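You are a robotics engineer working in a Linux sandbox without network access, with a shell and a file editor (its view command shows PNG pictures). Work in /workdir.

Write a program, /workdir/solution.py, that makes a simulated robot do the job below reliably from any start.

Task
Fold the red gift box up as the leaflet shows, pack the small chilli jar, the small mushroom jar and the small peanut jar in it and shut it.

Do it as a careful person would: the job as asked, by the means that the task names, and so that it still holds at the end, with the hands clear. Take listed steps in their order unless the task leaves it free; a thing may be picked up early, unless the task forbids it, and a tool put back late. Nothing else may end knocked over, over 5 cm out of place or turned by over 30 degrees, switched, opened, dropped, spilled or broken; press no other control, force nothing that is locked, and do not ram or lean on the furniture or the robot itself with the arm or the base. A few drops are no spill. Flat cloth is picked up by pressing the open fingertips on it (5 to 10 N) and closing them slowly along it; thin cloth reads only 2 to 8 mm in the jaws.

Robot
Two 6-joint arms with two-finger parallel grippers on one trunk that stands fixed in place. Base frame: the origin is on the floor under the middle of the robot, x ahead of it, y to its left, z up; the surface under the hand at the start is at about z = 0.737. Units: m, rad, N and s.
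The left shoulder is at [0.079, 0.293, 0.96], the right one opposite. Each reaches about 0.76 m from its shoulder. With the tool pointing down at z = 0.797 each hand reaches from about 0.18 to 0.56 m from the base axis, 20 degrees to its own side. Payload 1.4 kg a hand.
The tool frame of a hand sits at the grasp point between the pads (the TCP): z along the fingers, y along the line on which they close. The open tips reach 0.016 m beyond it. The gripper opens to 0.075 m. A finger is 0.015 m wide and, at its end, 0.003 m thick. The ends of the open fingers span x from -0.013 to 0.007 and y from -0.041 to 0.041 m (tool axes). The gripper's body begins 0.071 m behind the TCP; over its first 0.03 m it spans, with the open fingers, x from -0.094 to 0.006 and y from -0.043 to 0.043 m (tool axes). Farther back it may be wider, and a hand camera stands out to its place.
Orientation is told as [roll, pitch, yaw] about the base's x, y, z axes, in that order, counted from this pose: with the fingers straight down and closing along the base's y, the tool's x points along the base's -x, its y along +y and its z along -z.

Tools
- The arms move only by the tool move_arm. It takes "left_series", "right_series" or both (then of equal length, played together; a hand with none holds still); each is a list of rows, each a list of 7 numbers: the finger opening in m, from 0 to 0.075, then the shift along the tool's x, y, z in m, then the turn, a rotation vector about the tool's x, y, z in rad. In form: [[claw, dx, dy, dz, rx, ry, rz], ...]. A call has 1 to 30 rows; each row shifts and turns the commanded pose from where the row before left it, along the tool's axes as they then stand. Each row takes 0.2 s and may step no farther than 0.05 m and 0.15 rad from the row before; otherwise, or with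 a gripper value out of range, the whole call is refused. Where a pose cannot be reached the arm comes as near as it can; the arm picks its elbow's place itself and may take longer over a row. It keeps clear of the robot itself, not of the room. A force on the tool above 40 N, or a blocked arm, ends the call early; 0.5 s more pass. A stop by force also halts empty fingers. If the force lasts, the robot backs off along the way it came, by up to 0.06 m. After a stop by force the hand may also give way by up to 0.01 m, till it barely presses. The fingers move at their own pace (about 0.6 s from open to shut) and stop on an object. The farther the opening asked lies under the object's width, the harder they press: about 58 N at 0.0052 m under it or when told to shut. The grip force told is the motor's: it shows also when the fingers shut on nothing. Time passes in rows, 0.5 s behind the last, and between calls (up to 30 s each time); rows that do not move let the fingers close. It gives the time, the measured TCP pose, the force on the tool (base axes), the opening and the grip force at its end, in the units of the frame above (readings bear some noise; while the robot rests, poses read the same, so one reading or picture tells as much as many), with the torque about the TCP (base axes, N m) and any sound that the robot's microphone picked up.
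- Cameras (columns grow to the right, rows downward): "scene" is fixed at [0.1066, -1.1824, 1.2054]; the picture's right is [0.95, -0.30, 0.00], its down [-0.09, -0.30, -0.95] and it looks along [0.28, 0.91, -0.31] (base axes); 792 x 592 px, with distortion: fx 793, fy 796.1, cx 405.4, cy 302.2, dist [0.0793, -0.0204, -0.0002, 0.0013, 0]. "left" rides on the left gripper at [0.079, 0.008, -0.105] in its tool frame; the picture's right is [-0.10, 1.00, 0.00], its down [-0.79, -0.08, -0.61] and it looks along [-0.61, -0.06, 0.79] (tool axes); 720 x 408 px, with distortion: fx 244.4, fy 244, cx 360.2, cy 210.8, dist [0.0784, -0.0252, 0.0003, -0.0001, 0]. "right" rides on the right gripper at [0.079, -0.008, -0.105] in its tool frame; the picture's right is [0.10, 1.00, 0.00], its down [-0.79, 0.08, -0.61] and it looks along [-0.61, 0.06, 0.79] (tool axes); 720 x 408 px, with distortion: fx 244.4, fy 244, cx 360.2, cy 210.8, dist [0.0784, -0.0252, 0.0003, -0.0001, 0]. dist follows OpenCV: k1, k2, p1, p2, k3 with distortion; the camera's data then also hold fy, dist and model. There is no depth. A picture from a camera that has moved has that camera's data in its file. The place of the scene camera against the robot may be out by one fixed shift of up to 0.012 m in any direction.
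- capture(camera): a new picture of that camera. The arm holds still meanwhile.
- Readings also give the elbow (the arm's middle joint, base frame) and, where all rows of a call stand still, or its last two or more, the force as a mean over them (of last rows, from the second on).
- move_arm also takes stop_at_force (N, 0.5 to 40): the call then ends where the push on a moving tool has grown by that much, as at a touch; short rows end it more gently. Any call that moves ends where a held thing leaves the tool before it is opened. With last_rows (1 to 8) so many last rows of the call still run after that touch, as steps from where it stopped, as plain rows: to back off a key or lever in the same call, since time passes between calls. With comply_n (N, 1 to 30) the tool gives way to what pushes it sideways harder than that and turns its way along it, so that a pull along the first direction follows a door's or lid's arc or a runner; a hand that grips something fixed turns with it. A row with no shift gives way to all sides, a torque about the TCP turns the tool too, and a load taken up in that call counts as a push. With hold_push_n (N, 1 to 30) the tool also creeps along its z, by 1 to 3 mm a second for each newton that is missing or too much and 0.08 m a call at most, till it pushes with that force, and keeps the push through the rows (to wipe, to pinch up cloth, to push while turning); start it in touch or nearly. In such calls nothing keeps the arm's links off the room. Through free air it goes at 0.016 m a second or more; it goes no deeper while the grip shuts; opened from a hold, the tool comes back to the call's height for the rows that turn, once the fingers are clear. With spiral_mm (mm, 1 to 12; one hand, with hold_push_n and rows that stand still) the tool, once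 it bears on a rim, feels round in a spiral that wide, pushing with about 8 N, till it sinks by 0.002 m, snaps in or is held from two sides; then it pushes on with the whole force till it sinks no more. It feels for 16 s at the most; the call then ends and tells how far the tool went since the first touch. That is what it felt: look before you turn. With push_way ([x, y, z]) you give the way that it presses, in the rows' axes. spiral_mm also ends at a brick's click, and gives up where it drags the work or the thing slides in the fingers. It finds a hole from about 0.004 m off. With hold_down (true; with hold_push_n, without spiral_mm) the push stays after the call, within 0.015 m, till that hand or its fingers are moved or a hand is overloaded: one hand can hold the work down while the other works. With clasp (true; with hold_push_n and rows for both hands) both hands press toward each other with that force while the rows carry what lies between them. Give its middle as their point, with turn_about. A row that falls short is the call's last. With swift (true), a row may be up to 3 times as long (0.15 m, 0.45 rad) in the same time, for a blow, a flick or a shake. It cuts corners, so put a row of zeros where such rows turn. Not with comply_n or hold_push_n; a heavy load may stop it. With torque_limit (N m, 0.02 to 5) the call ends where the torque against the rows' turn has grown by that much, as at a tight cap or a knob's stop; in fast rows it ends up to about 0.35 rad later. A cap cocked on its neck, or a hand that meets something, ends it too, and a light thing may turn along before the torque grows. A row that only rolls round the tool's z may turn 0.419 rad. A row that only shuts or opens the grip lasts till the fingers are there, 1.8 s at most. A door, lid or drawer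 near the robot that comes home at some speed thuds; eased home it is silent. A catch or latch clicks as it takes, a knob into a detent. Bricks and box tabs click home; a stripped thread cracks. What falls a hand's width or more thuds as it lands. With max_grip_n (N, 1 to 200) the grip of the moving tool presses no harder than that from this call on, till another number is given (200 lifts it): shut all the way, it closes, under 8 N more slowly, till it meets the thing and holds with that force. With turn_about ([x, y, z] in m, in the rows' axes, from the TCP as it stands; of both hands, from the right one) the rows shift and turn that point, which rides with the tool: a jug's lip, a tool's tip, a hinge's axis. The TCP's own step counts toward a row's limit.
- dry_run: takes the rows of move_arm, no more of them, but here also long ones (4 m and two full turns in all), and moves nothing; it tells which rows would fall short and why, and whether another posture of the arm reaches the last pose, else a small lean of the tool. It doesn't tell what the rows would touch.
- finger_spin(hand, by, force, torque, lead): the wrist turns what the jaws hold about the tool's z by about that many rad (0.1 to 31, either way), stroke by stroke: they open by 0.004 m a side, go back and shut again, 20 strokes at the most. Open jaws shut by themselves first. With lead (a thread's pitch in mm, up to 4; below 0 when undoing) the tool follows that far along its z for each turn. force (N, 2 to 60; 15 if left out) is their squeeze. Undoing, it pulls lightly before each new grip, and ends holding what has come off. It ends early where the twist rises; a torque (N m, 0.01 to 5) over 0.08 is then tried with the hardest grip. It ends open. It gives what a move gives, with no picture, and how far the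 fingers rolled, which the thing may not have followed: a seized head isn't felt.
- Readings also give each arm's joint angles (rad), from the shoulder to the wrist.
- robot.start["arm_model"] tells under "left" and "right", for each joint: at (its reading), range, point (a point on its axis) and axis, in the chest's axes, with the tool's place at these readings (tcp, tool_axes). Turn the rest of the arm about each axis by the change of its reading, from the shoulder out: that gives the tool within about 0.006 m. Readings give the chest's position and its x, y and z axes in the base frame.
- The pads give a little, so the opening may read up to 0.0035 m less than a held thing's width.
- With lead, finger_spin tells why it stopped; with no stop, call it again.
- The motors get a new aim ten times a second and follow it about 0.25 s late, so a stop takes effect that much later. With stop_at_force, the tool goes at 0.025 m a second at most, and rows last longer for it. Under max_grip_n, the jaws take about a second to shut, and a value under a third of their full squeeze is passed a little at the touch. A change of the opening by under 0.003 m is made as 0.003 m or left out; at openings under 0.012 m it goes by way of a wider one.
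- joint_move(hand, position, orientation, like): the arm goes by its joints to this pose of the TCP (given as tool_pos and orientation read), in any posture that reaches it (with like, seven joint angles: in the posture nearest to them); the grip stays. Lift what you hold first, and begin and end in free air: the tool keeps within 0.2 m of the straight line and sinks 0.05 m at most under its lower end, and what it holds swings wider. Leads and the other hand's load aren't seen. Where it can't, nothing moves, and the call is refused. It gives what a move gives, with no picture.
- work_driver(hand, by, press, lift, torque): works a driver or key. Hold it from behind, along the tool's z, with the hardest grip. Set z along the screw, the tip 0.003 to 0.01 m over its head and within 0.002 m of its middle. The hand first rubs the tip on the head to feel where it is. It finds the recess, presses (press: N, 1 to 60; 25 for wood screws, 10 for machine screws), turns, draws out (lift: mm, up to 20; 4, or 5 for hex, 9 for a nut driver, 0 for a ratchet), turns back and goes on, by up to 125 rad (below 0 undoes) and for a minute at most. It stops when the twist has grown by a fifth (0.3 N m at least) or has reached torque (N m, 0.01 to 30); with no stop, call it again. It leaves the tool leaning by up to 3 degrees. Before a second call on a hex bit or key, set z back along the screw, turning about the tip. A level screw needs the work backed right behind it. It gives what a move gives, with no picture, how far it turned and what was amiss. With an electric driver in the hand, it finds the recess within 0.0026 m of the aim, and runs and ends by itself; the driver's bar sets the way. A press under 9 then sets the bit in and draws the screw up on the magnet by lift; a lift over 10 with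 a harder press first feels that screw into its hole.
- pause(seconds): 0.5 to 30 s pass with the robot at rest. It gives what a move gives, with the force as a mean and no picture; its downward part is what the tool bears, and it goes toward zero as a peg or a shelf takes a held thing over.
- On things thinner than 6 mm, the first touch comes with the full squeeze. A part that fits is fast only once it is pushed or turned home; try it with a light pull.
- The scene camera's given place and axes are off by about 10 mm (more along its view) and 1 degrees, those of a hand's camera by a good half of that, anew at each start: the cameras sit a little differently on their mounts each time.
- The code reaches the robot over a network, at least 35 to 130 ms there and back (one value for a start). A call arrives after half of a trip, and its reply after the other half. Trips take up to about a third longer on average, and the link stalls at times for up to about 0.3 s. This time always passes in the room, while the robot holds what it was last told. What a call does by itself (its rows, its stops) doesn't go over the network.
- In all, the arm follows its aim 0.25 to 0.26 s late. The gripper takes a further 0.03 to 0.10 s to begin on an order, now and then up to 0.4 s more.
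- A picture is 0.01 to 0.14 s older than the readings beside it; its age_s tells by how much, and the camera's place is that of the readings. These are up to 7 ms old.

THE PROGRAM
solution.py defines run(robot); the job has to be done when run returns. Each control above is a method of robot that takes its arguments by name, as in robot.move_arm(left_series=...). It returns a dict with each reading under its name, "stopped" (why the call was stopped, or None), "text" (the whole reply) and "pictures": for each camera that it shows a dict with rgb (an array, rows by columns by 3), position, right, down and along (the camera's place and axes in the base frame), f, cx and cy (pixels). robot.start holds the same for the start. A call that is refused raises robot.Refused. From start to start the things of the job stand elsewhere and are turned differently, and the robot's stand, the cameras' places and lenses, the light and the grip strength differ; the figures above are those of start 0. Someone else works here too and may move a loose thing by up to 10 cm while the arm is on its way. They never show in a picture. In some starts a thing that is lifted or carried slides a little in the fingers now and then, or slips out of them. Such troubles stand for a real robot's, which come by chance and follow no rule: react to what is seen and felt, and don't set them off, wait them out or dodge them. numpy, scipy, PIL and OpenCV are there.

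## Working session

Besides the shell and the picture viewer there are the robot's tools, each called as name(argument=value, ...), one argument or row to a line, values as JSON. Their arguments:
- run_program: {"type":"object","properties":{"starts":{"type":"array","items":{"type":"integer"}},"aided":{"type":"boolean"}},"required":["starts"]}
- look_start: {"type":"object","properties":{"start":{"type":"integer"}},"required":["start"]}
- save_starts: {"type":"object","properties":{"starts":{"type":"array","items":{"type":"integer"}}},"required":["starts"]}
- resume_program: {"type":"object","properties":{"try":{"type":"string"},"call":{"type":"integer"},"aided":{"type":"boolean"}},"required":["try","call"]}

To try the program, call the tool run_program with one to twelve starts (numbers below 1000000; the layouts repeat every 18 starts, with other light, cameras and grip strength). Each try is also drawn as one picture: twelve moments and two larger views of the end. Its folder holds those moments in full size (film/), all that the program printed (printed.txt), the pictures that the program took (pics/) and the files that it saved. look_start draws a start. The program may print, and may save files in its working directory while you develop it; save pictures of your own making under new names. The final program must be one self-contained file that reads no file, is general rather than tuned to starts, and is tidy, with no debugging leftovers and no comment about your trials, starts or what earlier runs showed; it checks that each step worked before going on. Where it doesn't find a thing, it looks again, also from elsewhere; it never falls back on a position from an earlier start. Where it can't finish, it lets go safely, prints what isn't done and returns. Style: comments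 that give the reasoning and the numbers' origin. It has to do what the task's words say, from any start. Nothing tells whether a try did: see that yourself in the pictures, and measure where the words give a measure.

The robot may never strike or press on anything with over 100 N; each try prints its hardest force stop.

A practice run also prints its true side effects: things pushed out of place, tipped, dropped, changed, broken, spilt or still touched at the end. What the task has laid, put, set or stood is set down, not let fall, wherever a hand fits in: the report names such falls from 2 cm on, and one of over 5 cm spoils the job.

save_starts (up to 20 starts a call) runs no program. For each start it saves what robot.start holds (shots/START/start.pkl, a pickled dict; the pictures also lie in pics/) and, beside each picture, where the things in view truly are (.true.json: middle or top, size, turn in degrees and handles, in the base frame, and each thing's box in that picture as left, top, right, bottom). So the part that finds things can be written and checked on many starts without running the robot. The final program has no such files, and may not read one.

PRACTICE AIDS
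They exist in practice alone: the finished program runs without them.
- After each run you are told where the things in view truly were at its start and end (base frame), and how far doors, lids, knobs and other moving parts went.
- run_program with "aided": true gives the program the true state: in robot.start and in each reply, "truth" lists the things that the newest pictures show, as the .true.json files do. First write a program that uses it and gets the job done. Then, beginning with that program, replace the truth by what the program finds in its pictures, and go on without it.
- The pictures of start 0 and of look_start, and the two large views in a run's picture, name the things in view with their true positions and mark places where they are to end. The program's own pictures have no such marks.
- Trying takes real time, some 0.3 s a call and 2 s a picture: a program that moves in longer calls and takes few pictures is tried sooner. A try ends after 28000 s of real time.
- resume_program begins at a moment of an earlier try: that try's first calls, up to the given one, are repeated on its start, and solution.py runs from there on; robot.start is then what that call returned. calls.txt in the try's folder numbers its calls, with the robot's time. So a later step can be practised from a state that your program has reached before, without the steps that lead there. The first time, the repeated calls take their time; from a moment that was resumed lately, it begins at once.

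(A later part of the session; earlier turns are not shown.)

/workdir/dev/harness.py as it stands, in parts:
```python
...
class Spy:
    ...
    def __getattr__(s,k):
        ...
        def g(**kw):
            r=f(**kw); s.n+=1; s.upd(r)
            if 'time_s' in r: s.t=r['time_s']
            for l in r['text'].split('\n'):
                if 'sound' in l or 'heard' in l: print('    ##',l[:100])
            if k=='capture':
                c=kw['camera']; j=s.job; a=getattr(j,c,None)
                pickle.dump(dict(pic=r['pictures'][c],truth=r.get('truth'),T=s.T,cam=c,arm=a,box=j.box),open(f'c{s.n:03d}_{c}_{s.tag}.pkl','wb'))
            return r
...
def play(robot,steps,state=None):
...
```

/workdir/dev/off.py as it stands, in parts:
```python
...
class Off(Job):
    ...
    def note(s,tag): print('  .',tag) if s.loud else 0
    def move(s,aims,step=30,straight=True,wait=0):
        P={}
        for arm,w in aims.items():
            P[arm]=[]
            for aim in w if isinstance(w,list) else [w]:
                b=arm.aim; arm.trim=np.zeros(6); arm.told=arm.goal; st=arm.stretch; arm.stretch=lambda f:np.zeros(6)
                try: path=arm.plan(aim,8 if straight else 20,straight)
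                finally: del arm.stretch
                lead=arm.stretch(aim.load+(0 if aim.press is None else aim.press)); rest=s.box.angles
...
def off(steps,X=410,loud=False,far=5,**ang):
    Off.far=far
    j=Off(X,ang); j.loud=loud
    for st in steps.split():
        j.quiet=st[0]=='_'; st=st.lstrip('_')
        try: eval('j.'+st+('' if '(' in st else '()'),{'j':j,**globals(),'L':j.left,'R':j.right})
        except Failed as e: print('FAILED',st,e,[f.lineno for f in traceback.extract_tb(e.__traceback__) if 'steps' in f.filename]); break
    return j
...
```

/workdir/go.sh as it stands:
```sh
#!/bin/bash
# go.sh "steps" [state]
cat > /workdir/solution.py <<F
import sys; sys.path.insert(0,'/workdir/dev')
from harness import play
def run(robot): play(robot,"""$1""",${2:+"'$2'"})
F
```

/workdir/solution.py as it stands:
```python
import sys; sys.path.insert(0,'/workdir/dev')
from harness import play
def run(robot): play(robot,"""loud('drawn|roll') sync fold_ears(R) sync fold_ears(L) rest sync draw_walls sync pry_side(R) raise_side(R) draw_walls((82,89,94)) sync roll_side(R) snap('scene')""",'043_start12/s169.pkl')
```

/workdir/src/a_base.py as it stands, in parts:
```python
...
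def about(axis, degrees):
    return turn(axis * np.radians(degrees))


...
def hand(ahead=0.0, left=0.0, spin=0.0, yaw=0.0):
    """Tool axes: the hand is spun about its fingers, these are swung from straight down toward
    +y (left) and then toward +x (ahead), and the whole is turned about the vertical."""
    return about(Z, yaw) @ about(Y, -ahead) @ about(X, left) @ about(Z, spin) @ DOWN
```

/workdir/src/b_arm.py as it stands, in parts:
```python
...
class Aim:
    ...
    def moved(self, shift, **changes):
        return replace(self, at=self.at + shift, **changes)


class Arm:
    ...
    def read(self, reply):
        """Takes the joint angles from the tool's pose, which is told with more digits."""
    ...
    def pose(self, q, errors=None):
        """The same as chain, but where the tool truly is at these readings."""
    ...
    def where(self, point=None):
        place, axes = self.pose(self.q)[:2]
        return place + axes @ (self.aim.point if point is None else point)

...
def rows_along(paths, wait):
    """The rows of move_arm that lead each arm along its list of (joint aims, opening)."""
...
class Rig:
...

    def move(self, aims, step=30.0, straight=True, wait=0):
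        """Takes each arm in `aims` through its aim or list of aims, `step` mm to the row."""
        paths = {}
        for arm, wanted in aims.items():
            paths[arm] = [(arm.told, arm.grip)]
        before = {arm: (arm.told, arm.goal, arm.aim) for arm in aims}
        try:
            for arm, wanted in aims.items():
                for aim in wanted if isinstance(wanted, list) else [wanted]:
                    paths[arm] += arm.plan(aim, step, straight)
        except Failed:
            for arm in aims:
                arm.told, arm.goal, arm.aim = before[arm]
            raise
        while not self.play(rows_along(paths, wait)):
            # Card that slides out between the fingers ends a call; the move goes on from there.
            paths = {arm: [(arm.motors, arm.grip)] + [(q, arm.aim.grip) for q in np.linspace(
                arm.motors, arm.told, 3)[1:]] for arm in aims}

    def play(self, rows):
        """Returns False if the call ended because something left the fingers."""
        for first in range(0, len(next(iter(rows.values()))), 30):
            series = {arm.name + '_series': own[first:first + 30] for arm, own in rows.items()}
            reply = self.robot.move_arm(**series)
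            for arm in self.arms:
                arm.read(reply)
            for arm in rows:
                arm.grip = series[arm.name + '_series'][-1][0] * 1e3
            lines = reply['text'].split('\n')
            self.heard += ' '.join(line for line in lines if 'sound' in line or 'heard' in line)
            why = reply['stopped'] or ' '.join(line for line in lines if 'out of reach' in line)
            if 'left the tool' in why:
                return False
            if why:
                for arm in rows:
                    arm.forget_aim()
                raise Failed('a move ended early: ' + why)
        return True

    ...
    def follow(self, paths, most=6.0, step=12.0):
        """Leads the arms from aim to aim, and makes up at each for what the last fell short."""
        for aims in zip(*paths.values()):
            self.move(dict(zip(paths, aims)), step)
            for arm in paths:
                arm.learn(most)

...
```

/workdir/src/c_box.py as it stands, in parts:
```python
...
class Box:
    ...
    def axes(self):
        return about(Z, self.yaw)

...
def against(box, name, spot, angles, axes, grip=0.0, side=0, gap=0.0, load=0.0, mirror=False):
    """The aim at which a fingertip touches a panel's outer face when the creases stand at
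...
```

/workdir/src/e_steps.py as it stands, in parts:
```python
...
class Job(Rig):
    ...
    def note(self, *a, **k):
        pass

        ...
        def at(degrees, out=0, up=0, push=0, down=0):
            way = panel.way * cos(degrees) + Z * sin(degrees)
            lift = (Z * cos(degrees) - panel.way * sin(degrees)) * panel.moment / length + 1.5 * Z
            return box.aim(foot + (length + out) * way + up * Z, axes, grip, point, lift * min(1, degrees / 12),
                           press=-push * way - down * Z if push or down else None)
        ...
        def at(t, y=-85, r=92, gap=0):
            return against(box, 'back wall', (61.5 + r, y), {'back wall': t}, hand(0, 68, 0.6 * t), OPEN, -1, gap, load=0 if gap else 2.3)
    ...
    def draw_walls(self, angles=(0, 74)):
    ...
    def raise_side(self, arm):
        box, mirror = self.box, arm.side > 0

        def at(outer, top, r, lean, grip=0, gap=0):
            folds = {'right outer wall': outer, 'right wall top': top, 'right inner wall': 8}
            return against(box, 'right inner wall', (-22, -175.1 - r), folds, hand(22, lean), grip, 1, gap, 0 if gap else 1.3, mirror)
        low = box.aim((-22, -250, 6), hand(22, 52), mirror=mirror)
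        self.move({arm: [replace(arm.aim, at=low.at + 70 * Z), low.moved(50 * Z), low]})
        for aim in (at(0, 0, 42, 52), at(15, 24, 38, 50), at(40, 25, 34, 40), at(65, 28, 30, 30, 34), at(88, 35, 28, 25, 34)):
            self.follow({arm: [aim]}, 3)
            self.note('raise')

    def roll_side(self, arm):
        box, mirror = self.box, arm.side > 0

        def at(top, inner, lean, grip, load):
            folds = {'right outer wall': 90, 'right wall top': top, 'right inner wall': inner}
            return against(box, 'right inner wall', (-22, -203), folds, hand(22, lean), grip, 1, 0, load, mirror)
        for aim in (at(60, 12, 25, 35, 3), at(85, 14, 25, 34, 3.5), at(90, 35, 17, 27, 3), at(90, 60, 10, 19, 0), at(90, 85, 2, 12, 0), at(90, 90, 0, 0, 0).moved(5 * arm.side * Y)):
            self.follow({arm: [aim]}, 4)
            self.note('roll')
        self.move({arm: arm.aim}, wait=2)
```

```bash
cd /workdir
python3 - <<'E'
s=open('/workdir/src/b_arm.py').read()
s=s.replace("straight=True, wait=0):","straight=True, wait=0, **options):").replace("rows_along(paths, wait)):","rows_along(paths, wait), options):").replace("def play(self, rows):","def play(self, rows, options):").replace("move_arm(**series)","move_arm(**series, **options)")
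open('/workdir/src/b_arm.py','w').write(s)
s=open('/workdir/dev/off.py').read()
s=s.replace("straight=True,wait=0):","straight=True,wait=0,**o):")
open('/workdir/dev/off.py','w').write(s)
s=open('/workdir/src/e_steps.py').read()
i=s.index("        for aim in (at(60, 12")
s=s[:i]+'''        for aim in (at(55, 14, 25, 37, 3), at(60, 40, 25, 37, 3.5), at(60, 65, 17, 31, 3), at(60, 90, 10, 23, 0), at(64, 108, 3, 15, 0)):
            self.follow({arm: [aim]}, 4)
            self.note('roll')
        self.move({arm: box.aim((-22, -99.8, 40), hand(22), mirror=mirror)}, wait=5, max_grip_n=18)
        self.note('roll shut %.1f' % arm.width)

    def seat_side(self, arm):
        arm.trim = np.zeros(6)
        aim = replace(arm.aim, at=arm.where())
        for force in (12, 20, 28):
            self.move({arm: replace(aim, press=-force * Z)}, wait=1)
            self.note('roll seat')
        self.move({arm: replace(aim, at=arm.where())})
        self.move({arm: replace(arm.aim, grip=30)}, wait=2, max_grip_n=200)
        self.move({arm: arm.aim.moved(-55 * arm.aim.axes[:, 2])})
'''
open('/workdir/src/e_steps.py','w').write(s)
s=open('/workdir/dev/harness.py').read()
s=s.replace("if 'sound' in l or 'heard' in l: print","if re.search('sound|heard|click|thud',l): print")
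open('/workdir/dev/harness.py','w').write(s)
E
./go.sh "loud('drawn|roll') draw_walls((82,)) sync roll_side(R) draw_walls((89,94)) seat_side(R) snap('scene','right')" 048_start12/s241.pkl
```

```text
(no output)
```

resume_program(
  try="048_start12",
  call=241,
  aided=true,
)

```text
start 12: the program ran to its end; ended at 368 s after 14 calls; force stops 0; side effects: giftbox right side is still touched; giftbox right inner is still touched; picture: runs/049_start12/film.png
truly, at the start (base frame, m): red gift box middle [0.41, 0.004, 0.737], turned -94.0 degrees; small chilli jar middle [0.498, 0.3, 0.755], turned -107.0 degrees; red gift box inside top [0.413, 0.003, 0.738], turned -94.0 degrees; small mushroom jar middle [0.661, 0.23, 0.755], turned -100.0 degrees; small peanut jar middle [0.446, -0.357, 0.755], turned 10.0 degrees; red gift box right front ear middle [0.309, -0.118, 0.737], turned to -0.0 degrees (shut 90.0, open 0.0); red gift box left front ear middle [0.325, 0.137, 0.737], turned to -0.0 degrees (shut 90.0, open 0.0); red gift box front wall middle [0.316, 0.01, 0.737], turned to 0.0 degrees (shut 90.0, open 0.0); red gift box right outer wall middle [0.401, -0.132, 0.737], turned to 0.0 degrees (shut 90.0, open 0.0); red gift box left outer wall middle [0.418, 0.139, 0.737], turned to 0.0 degrees (shut 90.0, open 0.0); red gift box left wall top middle [0.421, 0.175, 0.737], turned to 0.0 degrees (shut 90.0, open 0.0); red gift box right wall top middle [0.399, -0.168, 0.737], turned to 0.0 degrees (shut 90.0, open 0.0); red gift box left inner wall middle [0.423, 0.21, 0.737], turned to 0.0 degrees (shut 90.0, open 0.0); red gift box right inner wall middle [0.396, -0.203, 0.737], turned to 0.0 degrees (shut 90.0, open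 0.0); red gift box right back ear middle [0.494, -0.129, 0.737], turned to 0.0 degrees (shut 90.0, open 0.0); red gift box left back ear middle [0.51, 0.125, 0.737], turned to 0.0 degrees (shut 90.0, open 0.0)
truly, at the end (base frame, m): red gift box middle [0.374, 0.011, 0.737], turned -88.0 degrees; small chilli jar middle [0.52, 0.279, 0.755], turned -101.0 degrees; red gift box inside top [0.378, 0.011, 0.738], turned -88.0 degrees; small mushroom jar middle [0.661, 0.23, 0.755], turned -100.0 degrees; small peanut jar middle [0.446, -0.357, 0.755], turned 10.0 degrees; red gift box right wall top middle [0.377, -0.091, 0.805], turned to 41.5 degrees (shut 90.0, open 0.0); red gift box right inner wall middle [0.377, -0.075, 0.778], turned to 112.9 degrees (shut 90.0, open 0.0); red gift box right front ear middle [0.337, -0.091, 0.773], turned to 89.7 degrees (shut 90.0, open 0.0); red gift box right outer wall middle [0.377, -0.093, 0.77], turned to 89.6 degrees (shut 90.0, open 0.0); red gift box left front ear middle [0.329, 0.117, 0.772], turned to 73.7 degrees (shut 90.0, open 0.0); red gift box left back ear middle [0.412, 0.12, 0.772], turned to 73.3 degrees (shut 90.0, open 0.0); red gift box right back ear middle [0.417, -0.088, 0.773], turned to 89.7 degrees (shut 90.0, open 0.0); red gift box left outer wall middle [0.369, 0.146, 0.737], turned to 0.0 degrees (shut 90.0, open 0.0); red gift box front wall middle [0.306, 0.008, 0.769], turned to 79.3 degrees (shut 90.0, open 0.0); red gift box back wall middle [0.441, 0.013, 0.769], turned to 79.3 degrees (shut 90.0, open 0.0); red gift box left lid wing middle [0.455, 0.13, 0.86], turned to 0.0 degrees (shut 90.0, open 0.0)
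truly, parts that move: red gift box right front ear turns from 90 (shut) to 0 (open) degrees: -0 at the start, -0 to 145.7 on the way, 89.7 at the end; red gift box left front ear turns from 90 (shut) to 0 (open) degrees: -0 at the start, -1.1 to 144.7 on the way, 73.7 at the end; red gift box front wall turns from 90 (shut) to 0 (open) degrees: 0 at the start, 0 to 91.9 on the way, 79.3 at the end; red gift box right outer wall turns from 90 (shut) to 0 (open) degrees: 0 at the start, -0.1 to 92.8 on the way, 89.6 at the end; red gift box left outer wall turns from 90 (shut) to 0 (open) degrees: 0 at the start, 0 to 1.6 on the way, 0 at the end; red gift box left wall top turns from 90 (shut) to 0 (open) degrees: 0 at the start, -0.1 to 0.3 on the way, -0.1 at the end; red gift box right wall top turns from 90 (shut) to 0 (open) degrees: 0 at the start, 0 to 59.8 on the way, 41.5 at the end; red gift box left inner wall turns from 90 (shut) to 0 (open) degrees: 0 at the start, 0 to 0.2 on the way, 0.2 at the end
242 drawn Le(2,1,3)F(0,-5,-15) Re(-4,-3,-1)F(1,3,-3) bw=78
242 == draw_walls((82,)) t=2 fw=70 bw=78 l=-2 lfe=74 lbe=74 rfe=95 rbe=96 row=91 rwt=24 riw=7 rlw=13
243 roll Re(-4,-1,-1)F(1,2,-4) rfe=100 rbe=102 rwt=51 riw=13
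244 roll Re(-4,-2,2)F(2,3,-8) fw=76 rfe=103 rwt=60 riw=31
245 roll Re(2,-2,1)F(2,1,-7) rfe=93 rbe=92 rwt=45 riw=83
247 roll Re(9,7,9)F(1,2,-6) low=0 rfe=89 rbe=89 row=89 rwt=38 riw=101 box(3,9,0,1,0)
248 roll Re(12,16,13)F(2,0,-8) rwt=35 riw=109 box(5,11,0,1,0)
249 roll shut 19.5 Re(13,17,14)F(2,-1,-9)
249 == roll_side(R) t=17 fw=78 bw=78 l=-2 lfe=73 lbe=73 rfe=89 rbe=89 row=89 rwt=36 riw=110 rlw=13
250 drawn Le(4,-1,11)F(0,-5,-17)
251 drawn Le(5,-1,14)F(0,-5,-17) riw=111
251 == draw_walls((89,94)) t=21 fw=78 bw=78 l=-2 lfe=74 lbe=73 rfe=89 rbe=89 row=89 rwt=36 riw=111 rlw=13
252 roll seat Re(0,1,-0)F(-1,-0,-10) rwt=37
253 roll seat Re(0,2,-1)F(-0,-0,-19) rwt=39
^^^^^^^^^^^^^^^^^^^^^^^^^^^^^^^^^^^^^^^^
  File "<string>", line 1, in <module>
  File "/workdir/src/e_steps.py", line 278, in seat_side
    self.move({arm: replace(aim, press=-force * Z)}, wait=1)
    ~~~~~~~~~^^^^^^^^^^^^^^^^^^^^^^^^^^^^^^^^^^^^^^^^^^^^^^^
  File "/workdir/src/b_arm.py", line 225, in move
    while not self.play(rows_along(paths, wait), options):
              ~~~~~~~~~^^^^^^^^^^^^^^^^^^^^^^^^^^^^^^^^^^
  File "/workdir/src/b_arm.py", line 247, in play
    raise Failed('a move ended early: ' + why)
a_base.Failed: a move ended early: right hand out of reach, approached as far as the arm can: row 1 (row 1: the arm would meet the robot's body; short by 0.008 m and 0.017 rad)

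254 fail Le(5,-0,13)F(0,-5,-16) Re(0,0,0)F(0,0,0) fw=79 bw=79 l=-2 lfe=74 lbe=73 rfe=90 rbe=90 row=90 rwt=41 riw=113 rlw=13
```

```bash
cd /workdir
python3 - <<'E'
s=open('/workdir/src/b_arm.py').read()
s=s.replace("arm.motors, arm.told, 3)[1:]] for arm in aims}","arm.motors, arm.told, 3)[1:]] for arm in self.arms}\n            options = {}")
open('/workdir/src/b_arm.py','w').write(s)
s=open('/workdir/src/e_steps.py').read()
i=s.index("        for aim in (at(55, 14"); k=s.index("        self.move({arm: box.aim((-22, -99.8, 40)")
s=s[:i]+'''        for aim in (at(55, 14, 25, 37, 3), at(55, 45, 25, 37, 3.5), at(50, 75, 20, 33, 3), at(50, 95, 12, 26, 3)):
            self.follow({arm: [aim]}, 4)
            self.note('roll')
        self.draw_walls((84, 90, 94))
        self.move({arm: at(58, 105, 4, 19, 2)})
        self.note('roll')
'''+s[k:]
s=s.replace("(12, 20, 28)","(10, 15, 20)").replace("max_grip_n=18","max_grip_n=12")
open('/workdir/src/e_steps.py','w').write(s)
E
./go.sh "loud('drawn|roll') draw_walls((79,)) sync roll_side(R) seat_side(R) snap('scene','right')" 048_start12/s241.pkl
```

```text
(no output)
```

resume_program(
  try="048_start12",
  call=241,
  aided=true,
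)

```text
start 12: the program ran to its end; ended at 373 s after 20 calls; force stops 0; side effects: giftbox right roll is still touched; giftbox right inner is still touched; giftbox left front ear is still touched; giftbox left back ear is still touched; picture: runs/050_start12/film.png
truly, at the start (base frame, m): red gift box middle [0.41, 0.004, 0.737], turned -94.0 degrees; small chilli jar middle [0.498, 0.3, 0.755], turned -107.0 degrees; red gift box inside top [0.413, 0.003, 0.738], turned -94.0 degrees; small mushroom jar middle [0.661, 0.23, 0.755], turned -100.0 degrees; small peanut jar middle [0.446, -0.357, 0.755], turned 10.0 degrees; red gift box right front ear middle [0.309, -0.118, 0.737], turned to -0.0 degrees (shut 90.0, open 0.0); red gift box left front ear middle [0.325, 0.137, 0.737], turned to -0.0 degrees (shut 90.0, open 0.0); red gift box front wall middle [0.316, 0.01, 0.737], turned to 0.0 degrees (shut 90.0, open 0.0); red gift box right outer wall middle [0.401, -0.132, 0.737], turned to 0.0 degrees (shut 90.0, open 0.0); red gift box left outer wall middle [0.418, 0.139, 0.737], turned to 0.0 degrees (shut 90.0, open 0.0); red gift box left wall top middle [0.421, 0.175, 0.737], turned to 0.0 degrees (shut 90.0, open 0.0); red gift box right wall top middle [0.399, -0.168, 0.737], turned to 0.0 degrees (shut 90.0, open 0.0); red gift box left inner wall middle [0.423, 0.21, 0.737], turned to 0.0 degrees (shut 90.0, open 0.0); red gift box right inner wall middle [0.396, -0.203, 0.737], turned to 0.0 degrees (shut 90.0, open 0.0); red gift box right back ear middle [0.494, -0.129, 0.737], turned to 0.0 degrees (shut 90.0, open 0.0); red gift box left back ear middle [0.51, 0.125, 0.737], turned to 0.0 degrees (shut 90.0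, open 0.0)
truly, at the end (base frame, m): red gift box middle [0.368, 0.001, 0.742], turned -89.0 degrees; small chilli jar middle [0.52, 0.279, 0.755], turned -101.0 degrees; red gift box inside top [0.372, 0.001, 0.744], turned -89.0 degrees; small mushroom jar middle [0.661, 0.23, 0.755], turned -100.0 degrees; small peanut jar middle [0.446, -0.357, 0.755], turned 10.0 degrees; red gift box right wall top middle [0.37, -0.117, 0.814], turned to 32.9 degrees (shut 90.0, open 0.0); red gift box right inner wall middle [0.37, -0.084, 0.812], turned to 79.6 degrees (shut 90.0, open 0.0); red gift box right front ear middle [0.336, -0.098, 0.778], turned to 88.6 degrees (shut 90.0, open 0.0); red gift box left back ear middle [0.407, 0.121, 0.767], turned to 49.1 degrees (shut 90.0, open 0.0); red gift box left front ear middle [0.326, 0.12, 0.767], turned to 49.5 degrees (shut 90.0, open 0.0); red gift box right outer wall middle [0.37, -0.11, 0.779], turned to 72.7 degrees (shut 90.0, open 0.0); red gift box left outer wall middle [0.366, 0.137, 0.737], turned to 2.9 degrees (shut 90.0, open 0.0); red gift box right back ear middle [0.403, -0.097, 0.778], turned to 88.7 degrees (shut 90.0, open 0.0); red gift box left lid wing middle [0.427, 0.124, 0.862], turned to 0.0 degrees (shut 90.0, open 0.0); red gift box left wall top middle [0.365, 0.173, 0.737], turned to 0.1 degrees (shut 90.0, open 0.0); red gift box right lid wing middle [0.427, -0.107, 0.874], turned to 9.0 degrees (shut 90.0, open 0.0)
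truly, parts that move: red gift box right front ear turns from 90 (shut) to 0 (open) degrees: -0 at the start, -0 to 106.7 on the way, 88.6 at the end; red gift box left front ear turns from 90 (shut) to 0 (open) degrees: -0 at the start, -0 to 73.3 on the way, 49.5 at the end; red gift box front wall turns from 90 (shut) to 0 (open) degrees: 0 at the start, 0 to 89.5 on the way, 89.5 at the end; red gift box right outer wall turns from 90 (shut) to 0 (open) degrees: 0 at the start, 0 to 94.5 on the way, 72.7 at the end; red gift box left outer wall turns from 90 (shut) to 0 (open) degrees: 0 at the start, 0 to 2.9 on the way, 2.9 at the end; red gift box left wall top turns from 90 (shut) to 0 (open) degrees: 0 at the start, -0.1 to 0.1 on the way, 0.1 at the end; red gift box right wall top turns from 90 (shut) to 0 (open) degrees: 0 at the start, 0 to 58.8 on the way, 32.9 at the end; red gift box left inner wall turns from 90 (shut) to 0 (open) degrees: 0 at the start, 0 to 0 on the way, 0 at the end
242 drawn Le(2,2,3)F(0,-5,-15) Re(-4,-2,-1)F(1,3,-3) lbe=73
242 == draw_walls((79,)) t=2 fw=70 bw=70 l=-2 lfe=73 lbe=73 rfe=95 rbe=96 row=92 rwt=24 riw=7 rlw=13
243 roll Re(-4,-0,-1)F(1,2,-4) bw=75 rfe=105 rbe=106 row=94 rwt=47 riw=13
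244 roll Re(-4,-0,3)F(2,2,-8) fw=73 rfe=107 rwt=51 riw=36
245 roll Re(-2,4,9)F(4,3,-13) rfe=104 rwt=42 riw=61
247 roll Re(15,13,14)F(2,-0,-11) bw=73 rfe=89 rbe=89 row=88 rwt=20 riw=101 box(4,14,0,1,0)
249 drawn Le(6,1,5)F(-1,-3,-12) bw=75 rwt=31 riw=97 box(6,19,0,1,0)
250 drawn Le(4,0,6)F(-2,-1,-13) fw=79 bw=79 lfe=70 lbe=69 rwt=38 box(4,15,0,1,0)
251 drawn Le(1,1,8)F(-2,-3,-16) fw=82 bw=82
252 roll Re(11,8,5)F(-1,-3,-3) lfe=67 lbe=66 row=90 rwt=48 riw=120 box(3,13,0,1,0)
253 roll shut 10.1 Re(5,3,1)F(-1,-1,-0) fw=89 bw=90 lfe=51 lbe=51 rwt=51 riw=124 box(0,3,0,0,0)
253 == roll_side(R) t=21 fw=89 bw=90 l=-2 lfe=51 lbe=51 rfe=90 rbe=90 row=90 rwt=51 riw=124 rlw=13
254 roll seat Re(1,-0,-2)F(-1,-0,-8) rwt=54 riw=123
255 roll seat Re(-1,0,-6)F(-1,-1,-10) rwt=58 riw=121
256 roll seat Re(-0,1,-6)F(-1,-1,-15)
259 == seat_side(R) t=34 fw=90 bw=91 l=-2 lfe=50 lbe=49 low=3 rfe=89 rbe=89 row=73 rwt=33 riw=80 rlw=9 box(-1,2,0,0,3)
```

```bash
cd /workdir
python3 - <<'E'
s=open('/workdir/src/e_steps.py').read()
i=s.index("    def roll_side")
s=s[:i]+'''    def roll_side(self, arm):
        box, mirror = self.box, arm.side > 0

        def at(top, inner, lean, grip, load):
            folds = {'right outer wall': 90, 'right wall top': top, 'right inner wall': inner}
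            return against(box, 'right inner wall', (15, -223), folds, about(X, lean) @ hand(40), grip, 1, 0, load, mirror)
        for aim in (at(60, 10, 20, 55, 2), at(88, 12, 18, 56, 2), at(90, 35, 12, 46, 1), at(90, 58, 8, 34, 0)):
            self.follow({arm: [aim]}, 2)
            self.note('roll')
        arm.trim = np.zeros(6)
        self.move({arm: box.aim((15, -99.8, 19), hand(40), mirror=mirror)}, 5, wait=5)
        self.note('roll shut %.1f' % arm.width)

    def seat_side(self, arm):
        aim = replace(arm.aim, at=arm.where())
        self.move({arm: replace(arm.aim, grip=30)}, wait=2, max_grip_n=200)
        self.move({arm: arm.aim.moved(-55 * arm.aim.axes[:, 2])})
'''
s=s.replace("(-22, -175.1 - r), folds, hand(22, lean)","(15, -175.1 - r), folds, about(X, lean) @ hand(outer * 0.45)").replace("box.aim((-22, -250, 6), hand(22, 52)","box.aim((15, -250, 6), hand(0, 52)")
s=s.replace("at(15, 24, 38, 50), at(40, 25, 34, 40), at(65, 28, 30, 30, 34), at(88, 35, 28, 25, 34)","at(15, 24, 44, 50), at(40, 25, 46, 42), at(65, 25, 46, 30, 50), at(86, 27, 46, 22, 55)")
open('/workdir/src/e_steps.py','w').write(s)
E
python3 dev/off.py "_draw_walls set(fw=72,bw=72) _pry_side(R) set(rwt=18,riw=3) raise_side(R) _draw_walls((94,)) set(fw=89,bw=89,rfe=90,rbe=90) roll_side(R)" bw=54 fw=65 X=360 rlw=20 fe=77 be=76 | cut -c1-130
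./go.sh "loud('roll') raise_side(R) draw_walls((82,89,94)) sync roll_side(R) seat_side(R) snap('scene','right')" 048_start12/s235.pkl
```

```text
raise_side:257  L:lfe/f+29=-3 L:lbe/f-29=-3
raise_side:259 {'row': 0, 'rwt': 0, 'riw': 8} R:riw/f27=-2
raise_side:259 {'row': 15, 'rwt': 24, 'riw': 8} R:riw/f26=-6
raise_side:259 {'row': 40, 'rwt': 25, 'riw': 8} R:riw/f21=-3
raise_side:259 {'row': 65, 'rwt': 25, 'riw': 8} R:riw/f+17=-4
roll_side:269 {'row': 90, 'rwt': 60, 'riw': 10} L:lfe/f+31=-5 L:lbe/f-32=-6
roll_side:269 {'row': 90, 'rwt': 88, 'riw': 12} R:rbe/f--2=1 R:rlw/f-66=1 R:row/f-5=-1
roll_side:269 {'row': 90, 'rwt': 90, 'riw': 35} R:rfe/f-21=2 R:rbe/f-1=-2 R:row/f-9=-4 R:rlw/f-65=0
roll_side:269 {'row': 90, 'rwt': 90, 'riw': 58} R:rfe/f-22=-0 R:rbe/f-3=-3 R:rwt/f-27=0 R:riw/f+-0=-1 R:rlw/f-65=2
roll_side:272  R:rfe/f29=-7 R:rbe/f28=-7 R:rwt/f66=4 R:riw/rail=-11
```

resume_program(
  try="048_start12",
  call=235,
  aided=true,
)

```text
start 12: the program ran to its end; ended at 365 s after 16 calls; force stops 0; side effects: giftbox right inner is still touched; giftbox left front ear is still touched; giftbox left back ear is still touched; picture: runs/051_start12/film.png
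truly, at the start (base frame, m): red gift box middle [0.41, 0.004, 0.737], turned -94.0 degrees; small chilli jar middle [0.498, 0.3, 0.755], turned -107.0 degrees; red gift box inside top [0.413, 0.003, 0.738], turned -94.0 degrees; small mushroom jar middle [0.661, 0.23, 0.755], turned -100.0 degrees; small peanut jar middle [0.446, -0.357, 0.755], turned 10.0 degrees; red gift box right front ear middle [0.309, -0.118, 0.737], turned to -0.0 degrees (shut 90.0, open 0.0); red gift box left front ear middle [0.325, 0.137, 0.737], turned to -0.0 degrees (shut 90.0, open 0.0); red gift box front wall middle [0.316, 0.01, 0.737], turned to 0.0 degrees (shut 90.0, open 0.0); red gift box right outer wall middle [0.401, -0.132, 0.737], turned to 0.0 degrees (shut 90.0, open 0.0); red gift box left outer wall middle [0.418, 0.139, 0.737], turned to 0.0 degrees (shut 90.0, open 0.0); red gift box left wall top middle [0.421, 0.175, 0.737], turned to 0.0 degrees (shut 90.0, open 0.0); red gift box right wall top middle [0.399, -0.168, 0.737], turned to 0.0 degrees (shut 90.0, open 0.0); red gift box left inner wall middle [0.423, 0.21, 0.737], turned to 0.0 degrees (shut 90.0, open 0.0); red gift box right inner wall middle [0.396, -0.203, 0.737], turned to 0.0 degrees (shut 90.0, open 0.0); red gift box right back ear middle [0.494, -0.129, 0.737], turned to 0.0 degrees (shut 90.0, open 0.0); red gift box left back ear middle [0.51, 0.125, 0.737], turned to 0.0 degrees (shut 90.0, open 0.0)
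truly, at the end (base frame, m): red gift box middle [0.371, 0.0, 0.737], turned -88.0 degrees; red gift box inside top [0.375, 0.0, 0.738], turned -88.0 degrees; small mushroom jar middle [0.661, 0.23, 0.755], turned -100.0 degrees; small peanut jar middle [0.446, -0.359, 0.755], turned 13.0 degrees; red gift box right inner wall middle [0.374, -0.085, 0.774], turned to 73.6 degrees (shut 90.0, open 0.0); red gift box right outer wall middle [0.375, -0.105, 0.77], turned to 88.4 degrees (shut 90.0, open 0.0); red gift box right back ear middle [0.411, -0.099, 0.77], turned to 89.3 degrees (shut 90.0, open 0.0); red gift box right wall top middle [0.375, -0.102, 0.802], turned to 82.0 degrees (shut 90.0, open 0.0); red gift box right front ear middle [0.338, -0.102, 0.771], turned to 89.3 degrees (shut 90.0, open 0.0); red gift box left back ear middle [0.403, 0.107, 0.77], turned to 76.8 degrees (shut 90.0, open 0.0); red gift box left front ear middle [0.328, 0.105, 0.77], turned to 74.8 degrees (shut 90.0, open 0.0); red gift box left outer wall middle [0.365, 0.135, 0.737], turned to 0.6 degrees (shut 90.0, open 0.0); red gift box left lid wing middle [0.437, 0.119, 0.862], turned to 0.0 degrees (shut 90.0, open 0.0); red gift box right lid wing middle [0.441, -0.113, 0.863], turned to 13.1 degrees (shut 90.0, open 0.0); red gift box back wall middle [0.435, 0.002, 0.769], turned to 85.7 degrees (shut 90.0, open 0.0); red gift box left wall top middle [0.364, 0.171, 0.738], turned to -0.1 degrees (shut 90.0, open 0.0)
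truly, parts that move: red gift box right front ear turns from 90 (shut) to 0 (open) degrees: -0 at the start, -0 to 145.7 on the way, 89.3 at the end; red gift box left front ear turns from 90 (shut) to 0 (open) degrees: -0 at the start, -1.1 to 144.7 on the way, 74.8 at the end; red gift box front wall turns from 90 (shut) to 0 (open) degrees: 0 at the start, 0 to 91.9 on the way, 69.6 at the end; red gift box right outer wall turns from 90 (shut) to 0 (open) degrees: 0 at the start, -0.1 to 90.4 on the way, 88.4 at the end; red gift box left outer wall turns from 90 (shut) to 0 (open) degrees: 0 at the start, 0 to 2.9 on the way, 0.6 at the end; red gift box left wall top turns from 90 (shut) to 0 (open) degrees: 0 at the start, -0.1 to 0.3 on the way, -0.1 at the end; red gift box right wall top turns from 90 (shut) to 0 (open) degrees: 0 at the start, 0 to 92.6 on the way, 82 at the end; red gift box left inner wall turns from 90 (shut) to 0 (open) degrees: 0 at the start, 0 to 0.2 on the way, 0.2 at the end
241 == raise_side(R) t=13 fw=70 bw=70 l=-2 lfe=75 lbe=77 low=2 rfe=88 rbe=88 row=87 rwt=24 riw=7 rlw=13
244 == draw_walls((82,89,94)) t=17 fw=70 bw=86 l=-2 lfe=74 lbe=76 rfe=89 rbe=89 row=88 rwt=23 riw=7 rlw=13
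245 roll Re(-2,-10,-4)F(3,4,-5) row=90 rwt=56 riw=13
246 roll Re(-0,-3,-1)F(1,2,-4) rwt=89
247 roll Re(4,-5,4)F(2,2,-4) rwt=92 riw=32
248 roll Re(8,-3,4)F(0,2,-2) riw=57
249 roll shut 19.8 Re(9,6,10)F(-4,-2,5) rwt=90 riw=75
249 == roll_side(R) t=28 fw=70 bw=86 l=-2 lfe=74 lbe=76 rfe=89 rbe=89 row=89 rwt=90 riw=75 rlw=13
^^^^^^^^^^
  File "<string>", line 1, in <module>
  File "/workdir/src/e_steps.py", line 277, in seat_side
    self.move({arm: replace(arm.aim, grip=30)}, wait=2, max_grip_n=200)
    ~~~~~~~~~^^^^^^^^^^^^^^^^^^^^^^^^^^^^^^^^^^^^^^^^^^^^^^^^^^^^^^^^^^
  File "/workdir/src/b_arm.py", line 225, in move
    while not self.play(rows_along(paths, wait), options):
              ~~~~~~~~~^^^^^^^^^^^^^^^^^^^^^^^^^^^^^^^^^^
  File "/workdir/src/b_arm.py", line 248, in play
    raise Failed('a move ended early: ' + why)
a_base.Failed: a move ended early: right hand out of reach, approached as far as the arm can: row 1 (row 1: the arm can't take that pose from this posture; short by 0.0 m and 0.07 rad)

250 fail Le(1,-0,6)F(0,-4,-16) Re(0,0,0)F(0,0,0) fw=70 bw=86 l=-2 lfe=75 lbe=77 rfe=89 rbe=89 row=88 rwt=82 riw=74 rlw=13
```

```bash
cd /workdir && ls && wc -l src/*.py dev/*.py && cat go.sh
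```

```text
dev
go.sh
out
pics
runs
shots
solution.py
src
start0
   55 src/a_base.py
  273 src/b_arm.py
  150 src/c_box.py
  174 src/d_see.py
  278 src/e_steps.py
   49 dev/chk.py
   25 dev/common.py
   60 dev/fit0.py
   21 dev/fit1.py
   32 dev/fit2.py
   31 dev/fit3.py
   38 dev/fit4.py
   17 dev/fit5.py
   21 dev/geo.py
   73 dev/harness.py
   29 dev/kin.py
   73 dev/lib0.py
   83 dev/off.py
   16 dev/sheet.py
   10 dev/t.py
   22 dev/t_cal.py
   12 dev/v.py
   21 dev/x.py
 1563 total
#!/bin/bash
# go.sh "steps" [state]
cat > /workdir/solution.py <<F
import sys; sys.path.insert(0,'/workdir/dev')
from harness import play
def run(robot): play(robot,"""$1""",${2:+"'$2'"})
F
```

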